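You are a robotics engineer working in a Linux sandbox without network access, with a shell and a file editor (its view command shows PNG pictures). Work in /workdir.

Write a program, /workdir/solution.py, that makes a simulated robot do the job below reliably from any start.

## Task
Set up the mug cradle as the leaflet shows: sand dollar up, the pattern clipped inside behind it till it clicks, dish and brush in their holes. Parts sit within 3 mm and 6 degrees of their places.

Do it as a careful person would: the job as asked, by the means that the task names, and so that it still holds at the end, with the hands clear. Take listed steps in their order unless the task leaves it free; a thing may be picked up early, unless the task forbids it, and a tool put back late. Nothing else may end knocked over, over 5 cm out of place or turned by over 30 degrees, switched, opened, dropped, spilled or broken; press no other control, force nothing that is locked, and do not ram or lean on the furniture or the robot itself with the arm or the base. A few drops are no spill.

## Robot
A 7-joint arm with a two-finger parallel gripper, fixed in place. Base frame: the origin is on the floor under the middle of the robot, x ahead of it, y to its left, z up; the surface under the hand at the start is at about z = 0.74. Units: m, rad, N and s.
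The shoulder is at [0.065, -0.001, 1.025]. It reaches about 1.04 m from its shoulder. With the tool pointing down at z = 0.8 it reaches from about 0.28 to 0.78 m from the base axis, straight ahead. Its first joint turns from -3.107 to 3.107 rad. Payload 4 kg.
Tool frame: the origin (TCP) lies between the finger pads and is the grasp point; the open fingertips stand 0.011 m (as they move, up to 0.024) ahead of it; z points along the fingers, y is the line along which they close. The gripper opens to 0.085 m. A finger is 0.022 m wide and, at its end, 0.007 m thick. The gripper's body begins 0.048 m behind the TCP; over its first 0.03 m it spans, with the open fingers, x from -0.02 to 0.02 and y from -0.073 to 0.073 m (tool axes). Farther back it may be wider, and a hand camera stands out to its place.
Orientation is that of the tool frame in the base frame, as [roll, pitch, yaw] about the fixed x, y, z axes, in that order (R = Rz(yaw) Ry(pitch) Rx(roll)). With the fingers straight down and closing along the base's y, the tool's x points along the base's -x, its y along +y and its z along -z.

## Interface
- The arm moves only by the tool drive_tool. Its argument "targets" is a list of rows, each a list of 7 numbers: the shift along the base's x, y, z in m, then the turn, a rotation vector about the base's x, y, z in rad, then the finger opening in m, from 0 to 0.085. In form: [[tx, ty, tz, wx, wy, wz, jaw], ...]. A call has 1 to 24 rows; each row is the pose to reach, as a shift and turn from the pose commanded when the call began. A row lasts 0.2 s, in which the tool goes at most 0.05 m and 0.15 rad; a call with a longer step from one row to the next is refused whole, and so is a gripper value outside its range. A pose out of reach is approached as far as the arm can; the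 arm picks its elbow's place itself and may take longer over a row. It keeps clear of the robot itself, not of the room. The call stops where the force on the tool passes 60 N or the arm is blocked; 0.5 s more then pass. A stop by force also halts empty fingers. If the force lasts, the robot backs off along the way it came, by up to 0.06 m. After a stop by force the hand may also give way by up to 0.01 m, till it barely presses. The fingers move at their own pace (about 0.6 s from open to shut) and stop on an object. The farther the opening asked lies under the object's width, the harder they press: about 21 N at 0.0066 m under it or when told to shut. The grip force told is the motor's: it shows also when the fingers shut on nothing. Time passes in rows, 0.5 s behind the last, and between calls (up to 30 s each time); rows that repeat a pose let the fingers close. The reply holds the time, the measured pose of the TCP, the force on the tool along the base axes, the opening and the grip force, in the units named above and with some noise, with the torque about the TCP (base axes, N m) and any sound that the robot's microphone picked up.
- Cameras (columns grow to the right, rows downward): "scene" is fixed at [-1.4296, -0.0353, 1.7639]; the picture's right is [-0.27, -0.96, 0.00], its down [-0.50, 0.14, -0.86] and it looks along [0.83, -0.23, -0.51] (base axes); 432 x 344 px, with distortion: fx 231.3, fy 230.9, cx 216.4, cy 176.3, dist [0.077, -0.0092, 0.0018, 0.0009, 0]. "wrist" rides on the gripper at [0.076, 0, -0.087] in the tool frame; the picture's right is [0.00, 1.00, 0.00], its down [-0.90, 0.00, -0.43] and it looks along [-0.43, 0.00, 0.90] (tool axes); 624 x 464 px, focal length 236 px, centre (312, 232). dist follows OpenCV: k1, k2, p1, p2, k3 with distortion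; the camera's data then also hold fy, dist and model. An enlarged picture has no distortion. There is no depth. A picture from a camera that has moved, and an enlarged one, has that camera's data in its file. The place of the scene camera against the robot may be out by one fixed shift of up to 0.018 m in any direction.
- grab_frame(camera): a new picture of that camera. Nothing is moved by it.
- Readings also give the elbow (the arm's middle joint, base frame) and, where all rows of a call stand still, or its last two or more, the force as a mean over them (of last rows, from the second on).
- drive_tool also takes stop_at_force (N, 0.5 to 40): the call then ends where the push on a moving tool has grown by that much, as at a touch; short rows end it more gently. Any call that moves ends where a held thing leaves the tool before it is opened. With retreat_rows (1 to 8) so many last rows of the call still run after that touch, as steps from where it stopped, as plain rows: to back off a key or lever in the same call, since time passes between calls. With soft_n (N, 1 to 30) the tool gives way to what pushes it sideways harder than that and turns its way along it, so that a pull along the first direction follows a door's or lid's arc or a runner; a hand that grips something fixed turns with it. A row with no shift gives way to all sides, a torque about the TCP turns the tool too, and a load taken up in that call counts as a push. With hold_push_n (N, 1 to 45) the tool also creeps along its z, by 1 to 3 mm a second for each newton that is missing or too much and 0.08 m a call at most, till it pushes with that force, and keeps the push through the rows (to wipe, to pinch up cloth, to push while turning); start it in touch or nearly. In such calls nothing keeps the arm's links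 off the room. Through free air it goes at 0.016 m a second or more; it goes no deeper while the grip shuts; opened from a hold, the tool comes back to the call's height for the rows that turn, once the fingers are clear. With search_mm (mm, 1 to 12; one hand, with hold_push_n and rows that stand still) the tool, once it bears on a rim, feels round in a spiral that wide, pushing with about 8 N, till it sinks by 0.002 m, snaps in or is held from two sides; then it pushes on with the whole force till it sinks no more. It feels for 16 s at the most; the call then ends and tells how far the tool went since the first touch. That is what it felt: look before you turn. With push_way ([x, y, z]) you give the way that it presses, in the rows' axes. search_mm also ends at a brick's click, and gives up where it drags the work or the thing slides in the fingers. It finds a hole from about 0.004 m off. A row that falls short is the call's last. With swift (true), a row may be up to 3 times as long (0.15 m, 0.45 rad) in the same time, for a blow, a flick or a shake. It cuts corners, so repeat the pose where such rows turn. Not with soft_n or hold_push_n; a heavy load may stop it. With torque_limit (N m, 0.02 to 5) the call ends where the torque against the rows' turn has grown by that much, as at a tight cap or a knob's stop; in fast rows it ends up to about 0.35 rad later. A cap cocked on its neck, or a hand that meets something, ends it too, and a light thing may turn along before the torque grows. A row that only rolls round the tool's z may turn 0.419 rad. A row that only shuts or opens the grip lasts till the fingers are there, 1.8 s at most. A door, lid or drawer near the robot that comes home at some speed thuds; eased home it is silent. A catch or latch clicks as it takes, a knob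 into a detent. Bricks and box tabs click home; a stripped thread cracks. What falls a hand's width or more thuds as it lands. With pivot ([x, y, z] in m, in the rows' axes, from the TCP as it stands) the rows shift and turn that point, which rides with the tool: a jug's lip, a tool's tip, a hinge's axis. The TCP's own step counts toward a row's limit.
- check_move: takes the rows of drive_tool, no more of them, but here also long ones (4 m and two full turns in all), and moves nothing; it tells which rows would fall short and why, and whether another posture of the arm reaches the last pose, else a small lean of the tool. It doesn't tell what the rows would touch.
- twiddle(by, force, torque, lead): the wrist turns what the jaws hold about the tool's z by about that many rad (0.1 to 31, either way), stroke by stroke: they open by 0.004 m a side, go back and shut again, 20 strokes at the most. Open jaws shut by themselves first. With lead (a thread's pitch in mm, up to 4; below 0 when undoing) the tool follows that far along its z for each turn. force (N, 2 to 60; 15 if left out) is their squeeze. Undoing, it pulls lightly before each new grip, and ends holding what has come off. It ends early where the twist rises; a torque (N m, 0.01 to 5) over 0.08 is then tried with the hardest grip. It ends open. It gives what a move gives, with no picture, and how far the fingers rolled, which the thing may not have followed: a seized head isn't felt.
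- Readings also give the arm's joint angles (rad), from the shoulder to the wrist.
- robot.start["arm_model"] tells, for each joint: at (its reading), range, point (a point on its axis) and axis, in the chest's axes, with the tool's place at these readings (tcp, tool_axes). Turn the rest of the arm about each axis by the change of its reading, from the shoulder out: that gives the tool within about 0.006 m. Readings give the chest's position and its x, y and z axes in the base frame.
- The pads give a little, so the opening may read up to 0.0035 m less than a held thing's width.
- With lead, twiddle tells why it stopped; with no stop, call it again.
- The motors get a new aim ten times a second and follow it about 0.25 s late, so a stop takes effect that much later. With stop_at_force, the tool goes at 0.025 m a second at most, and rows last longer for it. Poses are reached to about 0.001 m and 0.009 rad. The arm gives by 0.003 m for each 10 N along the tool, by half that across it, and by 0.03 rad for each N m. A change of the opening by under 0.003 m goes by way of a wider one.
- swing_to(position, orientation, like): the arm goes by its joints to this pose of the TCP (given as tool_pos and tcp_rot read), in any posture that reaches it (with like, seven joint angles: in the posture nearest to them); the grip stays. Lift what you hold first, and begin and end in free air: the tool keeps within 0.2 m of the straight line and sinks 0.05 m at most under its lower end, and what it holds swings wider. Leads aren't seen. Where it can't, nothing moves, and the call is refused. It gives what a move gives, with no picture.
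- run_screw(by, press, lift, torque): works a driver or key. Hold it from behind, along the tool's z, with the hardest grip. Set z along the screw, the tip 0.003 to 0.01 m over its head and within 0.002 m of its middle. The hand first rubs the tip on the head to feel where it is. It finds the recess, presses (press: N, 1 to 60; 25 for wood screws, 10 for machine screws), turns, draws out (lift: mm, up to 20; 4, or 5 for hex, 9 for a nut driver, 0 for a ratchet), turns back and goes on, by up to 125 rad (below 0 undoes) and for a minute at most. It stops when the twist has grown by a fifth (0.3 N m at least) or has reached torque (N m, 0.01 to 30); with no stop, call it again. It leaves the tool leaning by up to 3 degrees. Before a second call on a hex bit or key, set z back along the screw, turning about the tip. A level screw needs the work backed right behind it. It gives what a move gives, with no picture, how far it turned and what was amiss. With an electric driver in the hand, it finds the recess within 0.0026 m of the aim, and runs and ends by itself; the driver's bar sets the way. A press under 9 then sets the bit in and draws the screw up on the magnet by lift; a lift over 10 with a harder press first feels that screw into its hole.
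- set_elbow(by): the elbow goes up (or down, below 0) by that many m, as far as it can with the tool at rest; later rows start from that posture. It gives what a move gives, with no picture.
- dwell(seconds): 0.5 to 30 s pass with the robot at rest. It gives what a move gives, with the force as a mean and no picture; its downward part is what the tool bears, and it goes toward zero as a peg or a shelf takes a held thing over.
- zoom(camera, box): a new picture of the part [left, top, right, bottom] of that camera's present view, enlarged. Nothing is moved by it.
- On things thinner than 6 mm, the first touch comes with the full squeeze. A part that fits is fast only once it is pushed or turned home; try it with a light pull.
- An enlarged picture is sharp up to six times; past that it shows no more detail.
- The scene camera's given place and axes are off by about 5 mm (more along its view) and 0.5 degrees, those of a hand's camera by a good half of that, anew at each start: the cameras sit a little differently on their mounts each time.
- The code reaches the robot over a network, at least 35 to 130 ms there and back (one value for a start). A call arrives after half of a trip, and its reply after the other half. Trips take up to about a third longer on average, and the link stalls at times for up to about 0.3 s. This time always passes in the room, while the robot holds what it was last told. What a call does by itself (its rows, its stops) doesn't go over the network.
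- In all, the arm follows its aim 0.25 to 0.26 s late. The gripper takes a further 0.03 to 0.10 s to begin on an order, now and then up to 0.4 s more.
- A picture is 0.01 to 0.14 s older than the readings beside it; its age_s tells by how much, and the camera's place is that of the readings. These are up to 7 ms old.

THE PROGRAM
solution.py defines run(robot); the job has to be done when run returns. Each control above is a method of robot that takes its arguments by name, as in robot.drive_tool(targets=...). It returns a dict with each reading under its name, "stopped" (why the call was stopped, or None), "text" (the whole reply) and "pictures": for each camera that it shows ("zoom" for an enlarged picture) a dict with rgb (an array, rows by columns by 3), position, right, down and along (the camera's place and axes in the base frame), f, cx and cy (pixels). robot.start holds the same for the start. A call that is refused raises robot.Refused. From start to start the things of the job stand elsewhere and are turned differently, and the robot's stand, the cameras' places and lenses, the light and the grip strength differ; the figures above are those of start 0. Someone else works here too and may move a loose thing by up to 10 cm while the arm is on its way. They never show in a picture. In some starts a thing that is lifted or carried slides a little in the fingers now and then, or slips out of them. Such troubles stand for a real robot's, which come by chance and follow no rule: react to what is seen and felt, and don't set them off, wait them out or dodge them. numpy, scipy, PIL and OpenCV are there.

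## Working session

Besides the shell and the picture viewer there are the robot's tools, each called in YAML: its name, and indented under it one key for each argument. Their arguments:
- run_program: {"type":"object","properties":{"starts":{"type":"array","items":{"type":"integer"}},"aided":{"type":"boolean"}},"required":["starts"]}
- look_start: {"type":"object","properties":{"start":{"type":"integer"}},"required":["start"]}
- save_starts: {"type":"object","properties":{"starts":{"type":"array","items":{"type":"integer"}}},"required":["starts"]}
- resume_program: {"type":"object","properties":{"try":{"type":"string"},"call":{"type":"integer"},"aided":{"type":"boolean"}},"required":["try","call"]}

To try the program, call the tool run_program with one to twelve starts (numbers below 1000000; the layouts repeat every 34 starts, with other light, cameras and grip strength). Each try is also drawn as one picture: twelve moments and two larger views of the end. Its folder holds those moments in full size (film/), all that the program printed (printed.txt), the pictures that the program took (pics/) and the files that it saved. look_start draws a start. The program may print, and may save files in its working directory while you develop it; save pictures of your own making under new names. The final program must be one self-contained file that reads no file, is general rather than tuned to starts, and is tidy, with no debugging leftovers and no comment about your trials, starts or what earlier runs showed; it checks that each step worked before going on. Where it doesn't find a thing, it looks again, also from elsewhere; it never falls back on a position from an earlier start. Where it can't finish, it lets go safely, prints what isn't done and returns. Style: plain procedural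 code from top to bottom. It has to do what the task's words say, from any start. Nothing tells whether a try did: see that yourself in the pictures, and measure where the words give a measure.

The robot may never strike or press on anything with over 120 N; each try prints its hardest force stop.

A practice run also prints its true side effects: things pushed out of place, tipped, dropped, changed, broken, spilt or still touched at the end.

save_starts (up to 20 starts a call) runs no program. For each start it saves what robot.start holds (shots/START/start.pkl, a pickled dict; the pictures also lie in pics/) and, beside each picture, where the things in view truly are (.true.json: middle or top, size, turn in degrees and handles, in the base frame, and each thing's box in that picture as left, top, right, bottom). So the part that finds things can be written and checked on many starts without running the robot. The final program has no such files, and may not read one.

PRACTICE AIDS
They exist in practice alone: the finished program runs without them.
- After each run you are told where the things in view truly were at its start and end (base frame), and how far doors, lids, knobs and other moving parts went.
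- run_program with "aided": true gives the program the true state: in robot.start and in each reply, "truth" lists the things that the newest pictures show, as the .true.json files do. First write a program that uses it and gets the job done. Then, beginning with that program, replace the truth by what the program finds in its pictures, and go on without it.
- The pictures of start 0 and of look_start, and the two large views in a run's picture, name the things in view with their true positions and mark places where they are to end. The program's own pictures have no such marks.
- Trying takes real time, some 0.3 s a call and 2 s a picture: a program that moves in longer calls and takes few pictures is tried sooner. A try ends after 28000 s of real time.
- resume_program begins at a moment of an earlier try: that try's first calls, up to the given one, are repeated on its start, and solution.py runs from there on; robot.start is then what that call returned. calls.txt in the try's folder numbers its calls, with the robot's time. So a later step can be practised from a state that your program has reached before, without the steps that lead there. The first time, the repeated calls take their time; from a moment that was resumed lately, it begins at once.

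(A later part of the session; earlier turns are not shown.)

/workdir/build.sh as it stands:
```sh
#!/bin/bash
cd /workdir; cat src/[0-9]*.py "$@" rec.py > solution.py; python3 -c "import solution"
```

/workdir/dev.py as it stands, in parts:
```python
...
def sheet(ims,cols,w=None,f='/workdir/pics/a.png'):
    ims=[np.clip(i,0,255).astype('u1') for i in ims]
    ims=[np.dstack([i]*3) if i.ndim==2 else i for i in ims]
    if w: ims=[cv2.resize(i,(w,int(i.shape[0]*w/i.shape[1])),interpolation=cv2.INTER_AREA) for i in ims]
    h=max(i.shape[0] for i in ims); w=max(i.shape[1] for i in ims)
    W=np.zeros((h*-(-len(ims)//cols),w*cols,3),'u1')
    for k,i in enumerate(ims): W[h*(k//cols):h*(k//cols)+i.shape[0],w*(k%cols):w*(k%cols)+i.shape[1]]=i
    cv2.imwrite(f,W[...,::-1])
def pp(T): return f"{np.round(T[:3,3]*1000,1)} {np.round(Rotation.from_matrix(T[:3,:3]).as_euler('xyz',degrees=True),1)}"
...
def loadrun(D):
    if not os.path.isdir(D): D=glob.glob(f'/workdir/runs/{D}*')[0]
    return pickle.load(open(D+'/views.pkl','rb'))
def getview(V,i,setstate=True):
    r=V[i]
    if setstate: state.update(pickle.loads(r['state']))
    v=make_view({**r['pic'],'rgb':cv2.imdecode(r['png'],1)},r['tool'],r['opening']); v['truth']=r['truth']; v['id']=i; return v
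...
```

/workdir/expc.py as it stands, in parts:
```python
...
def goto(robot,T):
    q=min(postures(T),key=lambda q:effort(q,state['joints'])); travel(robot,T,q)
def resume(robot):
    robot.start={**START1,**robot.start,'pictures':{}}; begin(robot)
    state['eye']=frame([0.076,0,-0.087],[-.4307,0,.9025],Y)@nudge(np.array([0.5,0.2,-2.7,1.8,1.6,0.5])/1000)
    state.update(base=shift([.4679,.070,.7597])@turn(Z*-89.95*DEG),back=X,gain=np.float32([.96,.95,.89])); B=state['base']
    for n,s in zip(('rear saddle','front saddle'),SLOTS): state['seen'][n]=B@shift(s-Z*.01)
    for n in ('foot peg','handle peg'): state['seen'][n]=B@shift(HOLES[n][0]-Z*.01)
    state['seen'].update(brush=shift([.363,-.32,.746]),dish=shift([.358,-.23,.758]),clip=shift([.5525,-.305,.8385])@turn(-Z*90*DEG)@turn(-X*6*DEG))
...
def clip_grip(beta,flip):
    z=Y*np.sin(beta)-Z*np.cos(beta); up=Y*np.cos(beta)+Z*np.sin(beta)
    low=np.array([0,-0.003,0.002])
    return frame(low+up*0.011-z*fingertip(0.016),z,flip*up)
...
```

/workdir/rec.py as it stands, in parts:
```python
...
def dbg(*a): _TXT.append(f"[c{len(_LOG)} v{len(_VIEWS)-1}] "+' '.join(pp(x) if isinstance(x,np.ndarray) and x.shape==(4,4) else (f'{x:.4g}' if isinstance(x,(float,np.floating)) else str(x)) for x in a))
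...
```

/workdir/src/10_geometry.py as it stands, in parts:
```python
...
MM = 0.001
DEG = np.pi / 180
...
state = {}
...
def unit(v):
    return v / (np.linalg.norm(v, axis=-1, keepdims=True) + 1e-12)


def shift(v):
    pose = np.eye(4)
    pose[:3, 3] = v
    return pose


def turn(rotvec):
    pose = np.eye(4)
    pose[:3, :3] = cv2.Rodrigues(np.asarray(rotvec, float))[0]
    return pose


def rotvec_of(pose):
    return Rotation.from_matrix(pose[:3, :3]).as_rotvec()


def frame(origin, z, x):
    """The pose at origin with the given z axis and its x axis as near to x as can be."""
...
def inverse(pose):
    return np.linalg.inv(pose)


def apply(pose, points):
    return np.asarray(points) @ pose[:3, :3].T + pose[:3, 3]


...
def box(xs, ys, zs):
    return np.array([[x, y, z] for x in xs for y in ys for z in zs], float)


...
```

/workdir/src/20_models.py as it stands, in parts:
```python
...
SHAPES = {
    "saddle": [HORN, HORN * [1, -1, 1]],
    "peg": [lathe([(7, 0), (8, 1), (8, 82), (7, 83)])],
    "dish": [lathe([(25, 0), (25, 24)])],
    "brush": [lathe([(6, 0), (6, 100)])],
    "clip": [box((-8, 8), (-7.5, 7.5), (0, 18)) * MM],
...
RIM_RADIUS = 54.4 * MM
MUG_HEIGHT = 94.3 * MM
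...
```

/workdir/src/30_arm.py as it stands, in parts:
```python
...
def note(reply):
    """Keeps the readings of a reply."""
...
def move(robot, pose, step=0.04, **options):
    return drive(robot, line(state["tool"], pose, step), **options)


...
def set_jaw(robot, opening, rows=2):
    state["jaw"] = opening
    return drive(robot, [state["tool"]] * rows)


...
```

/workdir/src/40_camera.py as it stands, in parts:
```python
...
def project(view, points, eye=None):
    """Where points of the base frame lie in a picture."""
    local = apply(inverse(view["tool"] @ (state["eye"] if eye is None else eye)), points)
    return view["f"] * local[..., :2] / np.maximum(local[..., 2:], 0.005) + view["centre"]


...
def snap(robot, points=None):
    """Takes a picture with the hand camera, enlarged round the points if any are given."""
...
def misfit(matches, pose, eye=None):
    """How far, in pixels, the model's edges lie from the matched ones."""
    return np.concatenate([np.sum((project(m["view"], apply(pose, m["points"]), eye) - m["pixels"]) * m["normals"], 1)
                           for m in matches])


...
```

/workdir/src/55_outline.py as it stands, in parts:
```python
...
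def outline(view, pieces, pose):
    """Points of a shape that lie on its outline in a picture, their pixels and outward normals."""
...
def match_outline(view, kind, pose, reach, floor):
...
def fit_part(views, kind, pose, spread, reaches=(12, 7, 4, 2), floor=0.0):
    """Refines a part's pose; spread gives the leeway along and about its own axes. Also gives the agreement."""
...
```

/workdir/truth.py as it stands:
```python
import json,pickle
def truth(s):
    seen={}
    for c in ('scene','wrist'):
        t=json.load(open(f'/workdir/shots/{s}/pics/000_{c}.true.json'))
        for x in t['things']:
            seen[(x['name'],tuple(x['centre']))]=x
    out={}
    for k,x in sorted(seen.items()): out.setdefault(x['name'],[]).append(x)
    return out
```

```bash
cd /workdir; cat > clipfit.py <<'E'
from dev import *
from scipy.optimize import least_squares
V=loadrun('009'); vs=[getview(V,i) for i in range(5)]; V8=loadrun('008'); vs+=[getview(V8,i,False) for i in (9,10)]
C=state['seen']['clip']
def rbox(a,b,h,r):
    d=unit(np.array([[i,j,k] for i in(0,1,2.4) for j in (0,1,2.4) for k in(0,1,2.4)][1:],float))
    return np.vstack([(np.array([a-r,b-r,h/2-r])+r*d)*s+[0,0,h/2] for s in box((-1,1),(-1,1),(-1,1))])*MM
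res=[]
for b in (7.3,7.7,8):
  for h in (17,18,19):
    for r in (1,1.5,2):
        SHAPES['clip']=[rbox(8,b,h,r)]
        C2,a=fit_part(vs,'clip',C,[.003,.003,.003,.1,.1,.1],(16,12,7,4,3)); e=misfit([match_outline(v,'clip',C2,3,0) for v in vs],C2); res.append((np.median(abs(e)),b,h,r,a,C2))
res.sort(key=lambda x:x[0])
for x in res[:4]: print(x[:5],pp(x[5]))
_,b,h,r,a,C=res[0]
ims=[]
arc=np.linspace(-.56,.56,15)
def card(z,R): return np.c_[R*np.sin(arc),54.4-R*np.cos(arc),z+0*arc]*MM
for v in vs[:6]:
    im=(255*(v['rgb']/255)**0.8)
    P=np.vstack([box((-7.5,7.5),(-6,-3.5),(0,-10))*MM,card(-8,52),card(-62,47.3)])
    for p in np.vstack([project(v,apply(C,P)),outline(v,[rbox(8,b,h,r)],C)[1][::3]]): cv2.circle(im,(int(p[0]*8),int(p[1]*8)),10,(255,0,0),-1,shift=3)
    ims.append(im)
sheet(ims,3)
E
python3 clipfit.py
```

```text
(np.float64(0.44939882121978836), 7.3, 18, 2, np.float64(0.773469387755102)) [ 553.3 -304.4  838.4] [ -5.7   0.4 -89.8]
(np.float64(0.4669700935482734), 8, 18, 2, np.float64(0.576530612244898)) [ 552.7 -304.5  838.4] [ -5.5   0.2 -89.9]
(np.float64(0.4969885479658641), 7.3, 19, 2, np.float64(0.6632653061224489)) [ 553.1 -304.4  837.4] [ -6.1   0.5 -90.1]
(np.float64(0.5052141263149599), 7.3, 19, 1.5, np.float64(0.5663265306122449)) [ 553.  -304.4  837.1] [ -6.2   0.4 -90.1]
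```

View /workdir/pics/a.png

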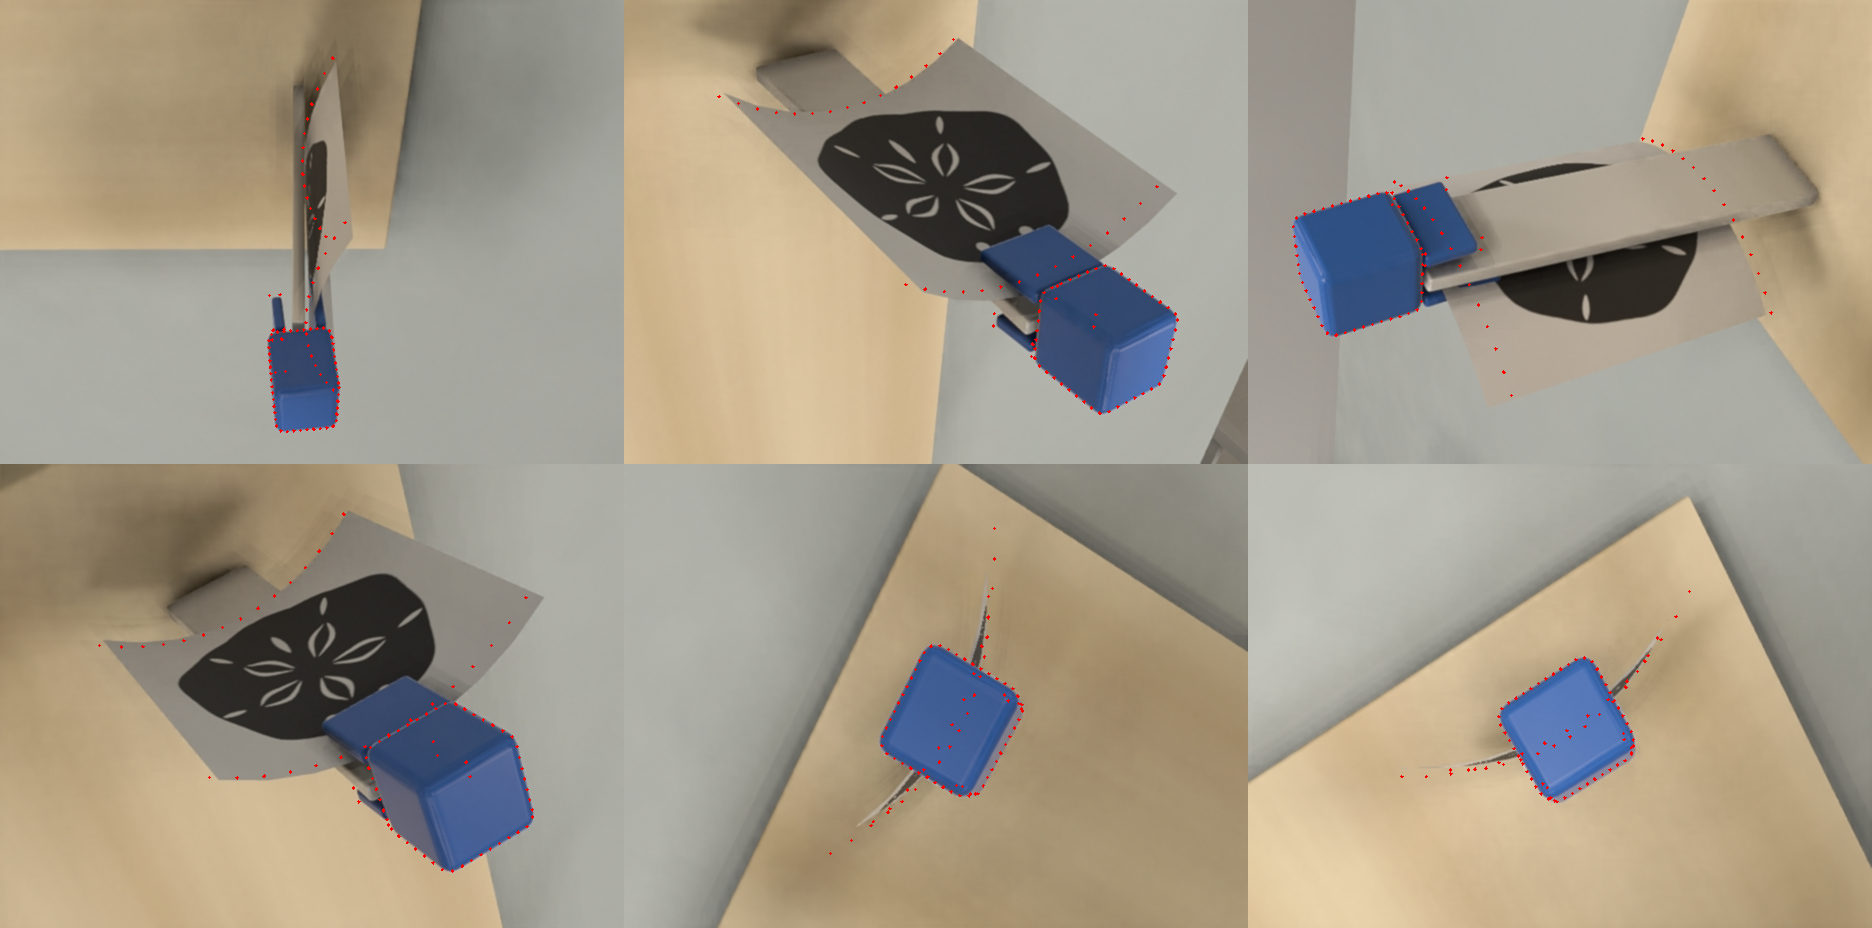

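```bash
cd /workdir; cat > exp5.py <<'E'
def tt(): return [(x['name'][:3],x['centre'],x['tilt']) for x in _TRUE['now'] if x['name'][:3] in('pat','fro') or (x['tilt'] and x['name'][:3] in ('red','not'))]
def run(robot):
    resume(robot); B=state['base']; state['seen'].pop('clip'); goal=B@frame([-.0825,-.012,.0727],[np.cos(7*DEG),0,np.sin(7*DEG)],Y)@shift([0,-.0004,-.0007]); state['seen']['mug']=goal
    C=shift([.5533,-.3047,.8384])@turn(-Z*90*DEG)@turn(-X*5.7*DEG); G=clip_grip(40*DEG,1); state['jaw']=0.04
    goto(robot,C@G@shift(-Z*0.06))
    move(robot,C@G,0.015); set_jaw(robot,0); state['grip']=inverse(state['tool'])@C; state['held']='clip'
    move(robot,shift(Z*0.015)@state['tool'],0.005); move(robot,shift(Z*0.07)@state['tool'],0.03)
    K=goal@shift([0,RIM_RADIUS,MUG_HEIGHT])@turn(Z*np.pi); G=turn(X*3*DEG)@inverse(state['grip'])
    goto(robot,K@shift([0,0.003,0.08])@G)
    move(robot,K@shift([0,0.0,0.016])@G,0.015); snap(robot); dbg(tt())
    for z in (10,6,3,1,-1,-3,-6):
        move(robot,K@shift([0,0.0,z*MM])@G,0.002); snap(robot); dbg(z,inverse(K)@state['tool']@state['grip'],state['force'],tt())
    set_jaw(robot,0.035); move(robot,state['tool']@shift(-Z*0.08),0.02); snap(robot); dbg(tt())
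E
./build.sh expc.py exp5.py
```

```text
(no output)
```

resume_program:
  try: "runs/008_start1"
  call: 111
  aided: true

```text
start 1: the program ran to its end; ended at 192 s after 26 calls; force stops 0; side effects: none; picture: runs/010_start1/film.png
truly, at the start (base frame, m): cradle base middle [0.468, 0.07, 0.75], turned -90.0 degrees; notched saddle middle [0.459, 0.465, 0.779], turned -99.0 degrees; notched saddle middle [0.45, 0.405, 0.779], turned -99.0 degrees; frosted glass mug middle [0.461, -0.181, 0.805], turned -70.0 degrees; paint dish middle [0.358, -0.23, 0.77], turned -90.0 degrees; chubby blue brush middle [0.363, -0.32, 0.821], turned -90.0 degrees; pattern clip middle [0.555, -0.305, 0.816], turned -90.0 degrees; mug board middle [0.448, -0.23, 0.789], turned -90.0 degrees; leaflet middle [0.743, 0.046, 0.873], turned -88.0 degrees
truly, at the end (base frame, m): cradle base middle [0.468, 0.07, 0.75], turned -90.0 degrees; notched saddle middle [0.456, 0.122, 0.783], turned -90.0 degrees; notched saddle middle [0.456, 0.07, 0.783], turned -90.0 degrees; red peg middle [0.545, 0.088, 0.791], turned -89.0 degrees; frosted glass mug middle [0.476, 0.105, 0.837], turned -180.0 degrees; paint dish middle [0.358, -0.23, 0.77], turned -90.0 degrees; chubby blue brush middle [0.363, -0.32, 0.821], turned -90.0 degrees; pattern clip middle [0.456, 0.084, 0.889], turned -180.0 degrees; mug board middle [0.448, -0.23, 0.789], turned -90.0 degrees; leaflet middle [0.743, 0.046, 0.873], turned -88.0 degrees
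```

```bash
cd /workdir; D=$(ls -d runs/* | tail -1); echo $D; cut -c1-330 $D/dbg.txt
```

```text
runs/010_start1
[c9 v0] [('fro', [0.476, 0.106, 0.837], 83), ('pat', [0.457, 0.071, 0.891], 80)]
[c11 v1] 10 [-0.4 -0.1 10. ] [ 3.   0.3 -0.1] [-1.2  0.   0. ] [('fro', [0.476, 0.106, 0.837], 83), ('pat', [0.457, 0.077, 0.891], 80)]
[c13 v2] 6 [-0.2  0.3  6.2] [ 2.9 -0.3 -0. ] [ 0.8 -0.4  0.1] [('fro', [0.476, 0.106, 0.837], 83), ('pat', [0.456, 0.081, 0.89], 80)]
[c15 v3] 3 [0.4 0.3 2.8] [ 3.4 -0.2  0.4] [ 0.7 -0.6  0.9] [('fro', [0.476, 0.106, 0.837], 83), ('pat', [0.456, 0.084, 0.889], 80)]
[c17 v4] 1 [ 0.3 -0.2  1.5] [ 3.   0.3 -0.1] [-0.1 -0.8  0. ] [('not', [0.456, 0.123, 0.784], 1), ('fro', [0.476, 0.106, 0.837], 82), ('pat', [0.456, 0.086, 0.89], 80)]
[c19 v5] -1 [-0.4 -0.9 -0.7] [ 2.9 -0.3 -0.1] [-0.8  0.2 -0.4] [('not', [0.456, 0.123, 0.784], 1), ('fro', [0.476, 0.107, 0.837], 82), ('pat', [0.457, 0.088, 0.89], 80)]
[c21 v6] -3 [-0.  -1.  -3.2] [ 2.7 -0.3 -0.1] [ 0.7 -1.1  2.9] [('not', [0.456, 0.123, 0.784], 2), ('fro', [0.476, 0.109, 0.838], 81), ('pat', [0.456, 0.09, 0.89], 80)]
[c23 v7] -6 [-0.2 -1.1 -4.2] [ 2.9  0.2 -0. ] [-0.3 -2.7  7.2] [('not', [0.456, 0.124, 0.784], 3), ('fro', [0.476, 0.11, 0.838], 80), ('pat', [0.457, 0.091, 0.89], 80)]
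[c26 v8] [('fro', [0.476, 0.105, 0.837], 83), ('pat', [0.456, 0.084, 0.889], 83)]
```

```bash
cd /workdir; grep -v grab_ runs/010*/log.txt | sed -n '9,20p' | sed 's/"joints allow[^"]*"//; s/q\[[^]]*\]//' | cut -c1-260; grep -i -h -o "[^']*\(hear\|micro\|click\|thud\)[^']*" runs/0*/log.txt runs/0*/printed.txt | sort | uniq -c
```

```text
12 drive 3  t182.7 p[0.4565, 0.0355, 0.9132] F[0.8, -0.4, 0.1] M[0.01, -0.02, -0.02] o0.0161 g26.1   [] run/run/move/drive
14 drive 2  t183.9 p[0.4557, 0.039, 0.913] F[0.7, -0.6, 0.9] M[0.01, 0.01, -0.05] o0.0161 g25.6   [] run/run/move/drive
16 drive 1  t184.9 p[0.4557, 0.0403, 0.9132] F[-0.1, -0.8, 0.0] M[0.03, 0.02, 0.02] o0.0161 g26.4   [] run/run/move/drive
18 drive 2  t186.0 p[0.4567, 0.0425, 0.9136] F[-0.8, 0.2, -0.4] M[0.04, 0.02, 0.01] o0.0161 g25.6   [] run/run/move/drive
20 drive 2  t187.1 p[0.4563, 0.0449, 0.9133] F[0.7, -1.1, 2.9] M[0.14, 0.03, 0.04] o0.0161 g25.7   [] run/run/move/drive
22 drive 2  t188.3 p[0.4562, 0.046, 0.9133] F[-0.3, -2.7, 7.2] M[0.21, 0.08, 0.07] o0.0161 g25.5   [] run/run/move/drive
24 drive 2  t190.5 p[0.4559, 0.0455, 0.9137] F[-0.1, -0.1, 0.4] M[-0.01, 0.04, 0.01] o0.0349 g0.1   ['mean force: [0.07, 0.04, 0.16]', ] run/run/set_jaw/drive
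25 drive 4  t191.9 p[0.4547, -0.0041, 0.9712] F[-0.6, 0.8, 0.5] M[0.03, -0.03, 0.02] o0.0349 g0.0   [] run/run/move/drive
```

```bash
cd /workdir; python3 - <<'E'
s=open('exp5.py').read()
i=s.index("    for z in (10")
s=s[:i]+'''    move(robot,K@shift([0,0.0,0.002])@G,0.003)
    G=turn(X*0.5*DEG)@inverse(state['grip']); P=state['tool']
    for z,y in ((1,0.5),(0,1),(-1,1.5),(-2,1.5),(-3,1.5),(-4,1.5),(-5,1.5),(-6,1.5),(-7,1.5),(-8,1.5),(-10,1.5),(-12,1.5)):
        Q=K@shift([0,y*MM,z*MM])@G
        r=note(robot.drive_tool(targets=[np.r_[Q[:3,3]-P[:3,3],rotvec_of(Q@inverse(P)),0].tolist()]*4)); P=Q
        snap(robot); dbg(z,inverse(K)@state['tool']@state['grip'],r.get('mean force'),tt(),[x['centre'] for x in _TRUE['now'] if x['name']=='cradle base'])
        if np.linalg.norm(state['force'])>30: break
    dbg(list(r))
    move(robot,K@shift([0,0,0.006])@G,0.002,stop_at_force=30); snap(robot); dbg(state['force'],tt())
    set_jaw(robot,0.035); move(robot,state['tool']@shift(-Z*0.08),0.02); snap(robot); dbg(tt())
'''
open('exp6.py','w').write(s)
E
./build.sh expc.py exp6.py
```

```text
(no output)
```

resume_program:
  try: "runs/008_start1"
  call: 111
  aided: true

```text
start 1: the program ran to its end; ended at 206 s after 39 calls; force stops 0; side effects: none; picture: runs/011_start1/film.png
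truly, at the start (base frame, m): cradle base middle [0.468, 0.07, 0.75], turned -90.0 degrees; notched saddle middle [0.459, 0.465, 0.779], turned -99.0 degrees; notched saddle middle [0.45, 0.405, 0.779], turned -99.0 degrees; frosted glass mug middle [0.461, -0.181, 0.805], turned -70.0 degrees; paint dish middle [0.358, -0.23, 0.77], turned -90.0 degrees; chubby blue brush middle [0.363, -0.32, 0.821], turned -90.0 degrees; pattern clip middle [0.555, -0.305, 0.816], turned -90.0 degrees; mug board middle [0.448, -0.23, 0.789], turned -90.0 degrees; leaflet middle [0.743, 0.046, 0.873], turned -88.0 degrees
truly, at the end (base frame, m): cradle base middle [0.468, 0.07, 0.75], turned -90.0 degrees; notched saddle middle [0.456, 0.122, 0.783], turned -90.0 degrees; notched saddle middle [0.456, 0.07, 0.784], turned -90.0 degrees; red peg middle [0.545, 0.088, 0.791], turned -89.0 degrees; frosted glass mug middle [0.476, 0.11, 0.837], turned -180.0 degrees; paint dish middle [0.358, -0.23, 0.77], turned -90.0 degrees; chubby blue brush middle [0.363, -0.32, 0.821], turned -90.0 degrees; pattern clip middle [0.456, 0.089, 0.889], turned -180.0 degrees; mug board middle [0.448, -0.23, 0.789], turned -90.0 degrees; leaflet middle [0.743, 0.046, 0.873], turned -88.0 degrees
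```

```bash
cd /workdir; D=$(ls -d runs/* | tail -1); echo $D; cut -c1-330 $D/dbg.txt
```

```text
runs/011_start1
[c9 v0] [('fro', [0.476, 0.106, 0.837], 83), ('pat', [0.457, 0.071, 0.891], 80)]
[c12 v1] 1 [-0.1  0.2  1.1] [ 0.5 -0.   0.1] [0.24, -0.24, -1.55] [('fro', [0.476, 0.106, 0.837], 82), ('pat', [0.456, 0.086, 0.89], 83)] [[0.468, 0.07, 0.75]]
[c14 v2] 0 [0.1 0.1 0.1] [0.4 0.  0.1] [-0.08, -0.3, -0.85] [('not', [0.456, 0.123, 0.784], 1), ('fro', [0.476, 0.107, 0.837], 82), ('pat', [0.456, 0.087, 0.89], 83)] [[0.468, 0.07, 0.75]]
[c16 v3] -1 [ 0.3  0.7 -0.6] [0.3 0.  0.1] [0.42, -1.22, 1.53] [('not', [0.456, 0.123, 0.784], 1), ('fro', [0.476, 0.107, 0.837], 82), ('pat', [0.456, 0.087, 0.89], 83)] [[0.468, 0.07, 0.75]]
[c18 v4] -2 [ 0.2  0.7 -1. ] [0.3 0.  0.1] [0.21, -1.52, 2.49] [('not', [0.456, 0.123, 0.784], 1), ('fro', [0.476, 0.108, 0.837], 82), ('pat', [0.456, 0.088, 0.89], 83)] [[0.468, 0.07, 0.75]]
[c20 v5] -3 [ 0.   0.1 -2.2] [ 0.3 -0.   0.1] [-0.1, -2.23, 3.13] [('not', [0.456, 0.124, 0.784], 2), ('fro', [0.476, 0.109, 0.837], 82), ('pat', [0.456, 0.089, 0.89], 83)] [[0.468, 0.07, 0.75]]
[c22 v6] -4 [-0.2 -0.2 -2.9] [ 0.3 -0.   0.1] [0.17, -1.74, 3.06] [('not', [0.456, 0.124, 0.784], 3), ('fro', [0.476, 0.11, 0.838], 82), ('pat', [0.456, 0.09, 0.89], 83)] [[0.468, 0.07, 0.75]]
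[c24 v7] -5 [-0.1 -0.5 -4.3] [0.3 0.  0.2] [0.2, -2.04, 3.3] [('not', [0.456, 0.125, 0.784], 5), ('fro', [0.476, 0.111, 0.838], 82), ('pat', [0.456, 0.092, 0.89], 83)] [[0.468, 0.07, 0.75]]
[c26 v8] -6 [-0.3 -0.5 -5.2] [ 0.2 -0.1 -0.2] [0.23, -1.75, 3.04] [('not', [0.456, 0.125, 0.784], 6), ('fro', [0.476, 0.112, 0.838], 82), ('pat', [0.456, 0.092, 0.89], 83)] [[0.468, 0.07, 0.75]]
[c28 v9] -7 [-0.1 -0.8 -6.1] [ 0.2 -0.1 -0.2] [-0.12, -1.89, 3.51] [('not', [0.456, 0.125, 0.784], 7), ('fro', [0.476, 0.113, 0.838], 82), ('pat', [0.456, 0.093, 0.89], 83)] [[0.468, 0.07, 0.75]]
[c30 v10] -8 [-0.5 -0.8 -7. ] [ 0.2 -0.1 -0.2] [-0.37, -3.02, 5.23] [('not', [0.456, 0.126, 0.784], 7), ('fro', [0.476, 0.114, 0.838], 82), ('pat', [0.457, 0.094, 0.89], 83)] [[0.468, 0.07, 0.75]]
[c32 v11] -10 [-0.3 -1.3 -8.6] [ 0.2 -0.2 -0.3] [-0.51, -3.82, 5.84] [('not', [0.456, 0.126, 0.784], 8), ('fro', [0.476, 0.115, 0.838], 81), ('pat', [0.457, 0.096, 0.891], 83)] [[0.468, 0.07, 0.75]]
[c34 v12] -12 [ -0.1  -1.6 -10.1] [ 0.3 -0.1 -0.3] [-0.74, -4.13, 5.55] [('not', [0.456, 0.126, 0.784], 8), ('fro', [0.476, 0.116, 0.838], 81), ('pat', [0.456, 0.097, 0.891], 83)] [[0.468, 0.07, 0.75]]
[c34 v12] ['stopped', 'text', 't', 'tool_pos', 'tcp_rot', 'contact_force', 'mean force', 'wrist_torque', 'opening', 'grip_force', 'joint angles', 'elbow', "joints allow a turn about the tool's z of", 'chest position', 'chest axes', 'truth', 'pictures']
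[c36 v13] [-0.4  1.7  2.7] [('not', [0.456, 0.069, 0.784], 3), ('fro', [0.477, 0.109, 0.839], 85), ('pat', [0.456, 0.083, 0.889], 83)]
[c39 v14] [('fro', [0.476, 0.11, 0.837], 83), ('pat', [0.456, 0.089, 0.889], 83)]
```

```bash
cd /workdir && ls && wc -l src/* && cat build.sh && cat src/10_geometry.py src/20_models.py src/30_arm.py
```

```text
build.sh
cal0.py
cal1.py
clipfit.py
dev.py
exp1.py
exp2.py
exp3.py
exp4.py
exp5.py
exp6.py
expc.py
lib0.py
meas.py
mont.py
pics
rec.py
runs
shots
show.py
solution.py
src
start0
truth.py
   91 src/10_geometry.py
   31 src/20_models.py
  122 src/30_arm.py
  120 src/40_camera.py
   75 src/50_base.py
   70 src/55_outline.py
   27 src/56_mug.py
  159 src/60_travel.py
   56 src/65_survey.py
  751 total
#!/bin/bash
cd /workdir; cat src/[0-9]*.py "$@" rec.py > solution.py; python3 -c "import solution"
"""Sets up the glass painting cradle: saddles, pegs, mug, pattern clip, dish and brush.

Poses are 4 x 4 matrices in the robot's base frame; lengths are in metres.
"""
import cv2
import numpy as np
from scipy.ndimage import gaussian_filter1d
from scipy.spatial.transform import Rotation

MM = 0.001
DEG = np.pi / 180
X, Y, Z = np.eye(3)
TABLE = 0.74
WIDE = 0.085

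state = {}


class Trouble(Exception):
    """A step did not work out."""


# ---------------------------------------------------------------- geometry

def unit(v):
    return v / (np.linalg.norm(v, axis=-1, keepdims=True) + 1e-12)


def shift(v):
    pose = np.eye(4)
    pose[:3, 3] = v
    return pose


def turn(rotvec):
    pose = np.eye(4)
    pose[:3, :3] = cv2.Rodrigues(np.asarray(rotvec, float))[0]
    return pose


def rotvec_of(pose):
    return Rotation.from_matrix(pose[:3, :3]).as_rotvec()


def frame(origin, z, x):
    """The pose at origin with the given z axis and its x axis as near to x as can be."""
    z = unit(np.asarray(z, float))
    x = unit(x - z * (x @ z))
    pose = shift(origin)
    pose[:3, :3] = np.column_stack([x, np.cross(z, x), z])
    return pose


def inverse(pose):
    return np.linalg.inv(pose)


def apply(pose, points):
    return np.asarray(points) @ pose[:3, :3].T + pose[:3, 3]


def heading(angle):
    return np.stack([np.cos(angle), np.sin(angle), np.zeros_like(angle)], -1)


def bearing(v):
    return np.arctan2(v[1], v[0])


def angle_between(a, b):
    return np.arccos(np.clip(unit(a) @ unit(b), -1, 1))


def gap(a, b):
    """Distance and angle between two poses."""
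    return np.linalg.norm(a[:3, 3] - b[:3, 3]), np.linalg.norm(rotvec_of(inverse(a) @ b))


def ring(radius, z, count=36):
    return heading(np.arange(count) * 2 * np.pi / count) * radius + Z * z


def box(xs, ys, zs):
    return np.array([[x, y, z] for x in xs for y in ys for z in zs], float)


def lathe(profile):
    """The points of a round convex body from (radius, height) pairs in mm."""
    return np.vstack([ring(r, z) for r, z in profile]) * MM


# ---------------------------------------------------------------- the kit

# The cradle's frame lies in the middle of the base's top face; the mug's mouth faces +x.
BASE_HALF = np.array([134.6, 104.6]) * MM
BASE_THICK = 20 * MM
BOARD_THICK = 18 * MM
SLOTS = np.array([[-52, -12, 0], [-0.1, -12, 0]]) * MM
SLOT_HALF = np.array([6.7, 60.6]) * MM
HOLES = {"foot peg": (np.array([-92, -12, 0]) * MM, 8.6 * MM),
         "handle peg": (np.array([-17.6, 77.5, 0]) * MM, 8.6 * MM),
         "dish": (np.array([87.8, -49.9, 0]) * MM, 25.7 * MM),
         "brush": (np.array([97.8, 60, 0]) * MM, 6.8 * MM)}

# Each shape is a list of convex pieces, with z up as the part stands on its board.
HORN = np.array([[x, y, z] for x in (-6, 6) for y, z in ((0, 0), (60, 0), (60, 67), (52, 67), (0, 15))]) * MM
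SHAPES = {
    "saddle": [HORN, HORN * [1, -1, 1]],
    "peg": [lathe([(7, 0), (8, 1), (8, 82), (7, 83)])],
    "dish": [lathe([(25, 0), (25, 24)])],
    "brush": [lathe([(6, 0), (6, 100)])],
    "clip": [box((-8, 8), (-7.5, 7.5), (0, 18)) * MM],
}
RIM_RADIUS = 54.4 * MM
MUG_HEIGHT = 94.3 * MM
TAPER = 5 * DEG


KINDS = {"rear saddle": "saddle", "front saddle": "saddle", "foot peg": "peg", "handle peg": "peg",
         "mug": "mug", "clip": "clip", "dish": "dish", "brush": "brush"}


# ---------------------------------------------------------------- the arm

def forward(joints):
    """The tool's pose, and a point on each joint's axis with that axis."""
    model = state["arm"]
    chain, points, axes = state["chest"], [], []
    for point, axis, angle in zip(model["point"], model["axis"], joints - model["at"]):
        points.append(apply(chain, point))
        axes.append(chain[:3, :3] @ axis)
        link = turn(axis * angle)
        link[:3, 3] = point - link[:3, :3] @ point
        chain = chain @ link
    return chain @ model["tool"], np.array(points), np.array(axes)


def solve_joints(pose, seed):
    """Joint angles near the seed that reach the pose, or None."""
    low, high = state["arm"]["range"].T
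    weight = np.array([1, 1, 0.4, 1, 1, 1, 1])
    joints = np.array(seed, float)
    for _ in range(40):
        tool, points, axes = forward(joints)
        error = np.r_[pose[:3, 3] - tool[:3, 3], 0.3 * rotvec_of(pose @ inverse(tool))]
        if np.linalg.norm(error) < 0.3 * MM:
            return joints
        jacobian = np.vstack([np.cross(axes, tool[:3, 3] - points).T, 0.3 * axes.T]) * weight
        step = weight * (jacobian.T @ np.linalg.solve(jacobian @ jacobian.T + 1e-4 * np.eye(6), error))
        joints = np.clip(joints + step * min(1, 0.5 / abs(step).max()), low + 0.08, high - 0.08)
    return None


def strain(joints):
    """How near a posture is to the joints' ends, a low elbow or a straight wrist."""
    low, high = state["arm"]["range"].T
    return np.sum(((2 * joints - low - high) / (high - low)) ** 8) + joints[2] ** 2 + np.exp(-(joints[5] / 0.3) ** 2)


def postures(pose):
    """The elbow-up postures that reach a pose, the easiest first."""
    wrist = pose[:3, 3] - 0.31 * pose[:3, 2] - state["shoulder"]
    bend = np.arccos(np.clip((wrist @ wrist - 0.421 ** 2 - 0.314 ** 2) / (2 * 0.421 * 0.314), -0.8, 0.98))
    lean = angle_between(wrist, Z) - np.arctan2(0.314 * np.sin(bend), 0.421 + 0.314 * np.cos(bend))
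    seed = np.array([bearing(wrist), lean, 0, bend, 0, 0, 0])
    tool, _, axes = forward(seed)
    local = frame(np.zeros(3), axes[4], np.cross(axes[5], axes[4]))
    a, b, c = Rotation.from_matrix((inverse(local) @ pose @ inverse(tool) @ local)[:3, :3]).as_euler("ZYZ")
    c *= np.sign(axes[4] @ axes[6])
    found = []
    for angles in ([a, b, c], [a + np.pi, -b, c + np.pi]):
        seed[4:] = (np.array(angles) + np.pi) % (2 * np.pi) - np.pi
        joints = solve_joints(pose, seed)
        if joints is not None:
            found.append(joints)
    return sorted(found, key=strain)


def note(reply):
    """Keeps the readings of a reply."""
    tool = shift(reply["tool_pos"])
    tool[:3, :3] = Rotation.from_euler("xyz", reply["tcp_rot"]).as_matrix()
    state.update(tool=tool, joints=np.array(reply["joint angles"]), opening=reply["opening"],
                 force=np.array(reply["contact_force"]))
    return reply


def drive(robot, poses, **options):
    """Drives the tool through the poses, one to a row; ends early where a call is stopped."""
    origin = state["tool"]
    for first in range(0, len(poses), 24):
        part = poses[first:first + 24]
        rows = [np.r_[p[:3, 3] - origin[:3, 3], rotvec_of(p @ inverse(origin)), state["jaw"]].tolist() for p in part]
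        reply = note(robot.drive_tool(targets=rows, **options))
        if reply["stopped"]:
            break
        origin = part[-1]
    return reply


def line(start, end, step=0.04):
    """Poses along the straight way from start to end."""
    distance, angle = gap(start, end)
    count = max(1, int(np.ceil(max(distance / step, angle / 0.13))))
    twist = rotvec_of(inverse(start) @ end)
    return [shift((end[:3, 3] - start[:3, 3]) * k) @ start @ turn(twist * k) for k in np.arange(1, count + 1) / count]


def move(robot, pose, step=0.04, **options):
    return drive(robot, line(state["tool"], pose, step), **options)


def settle(robot, pose, step=0.03):
    """Moves to a pose in free air and takes out what error is left."""
    for _ in range(3):
        reply = move(robot, pose, step)
        distance, angle = gap(state["tool"], pose)
        if reply["stopped"] or (distance < 0.25 * MM and angle < 0.003):
            break
    return reply


def set_jaw(robot, opening, rows=2):
    state["jaw"] = opening
    return drive(robot, [state["tool"]] * rows)


def begin(robot):
    start = robot.start
    model = {key: np.array(start["arm_model"][key], float) for key in ("at", "range", "point", "axis", "tcp", "tool_axes")}
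    model["axis"] = unit(model["axis"])
    model["tool"] = frame(model["tcp"], model["tool_axes"][2], model["tool_axes"][0])
    axes = np.array(start["chest axes"], float)
    state.clear()
    state.update(arm=model, chest=frame(start["chest position"], axes[2], axes[0]), jaw=WIDE, table=TABLE,
                 seen={}, held=None)
    state["shoulder"] = apply(state["chest"], [*model["point"][0, :2], model["point"][1, 2]])
    note(start)
    picture = start["pictures"].get("wrist") or robot.grab_frame(camera="wrist")["pictures"]["wrist"]
    state["lens"] = {"f": picture["f"], "centre": np.array([picture["cx"], picture["cy"]]),
                     "size": np.array(picture["rgb"].shape[1::-1])}
    state["eye"] = inverse(state["tool"]) @ frame(picture["position"], picture["along"], np.array(picture["right"]))
```

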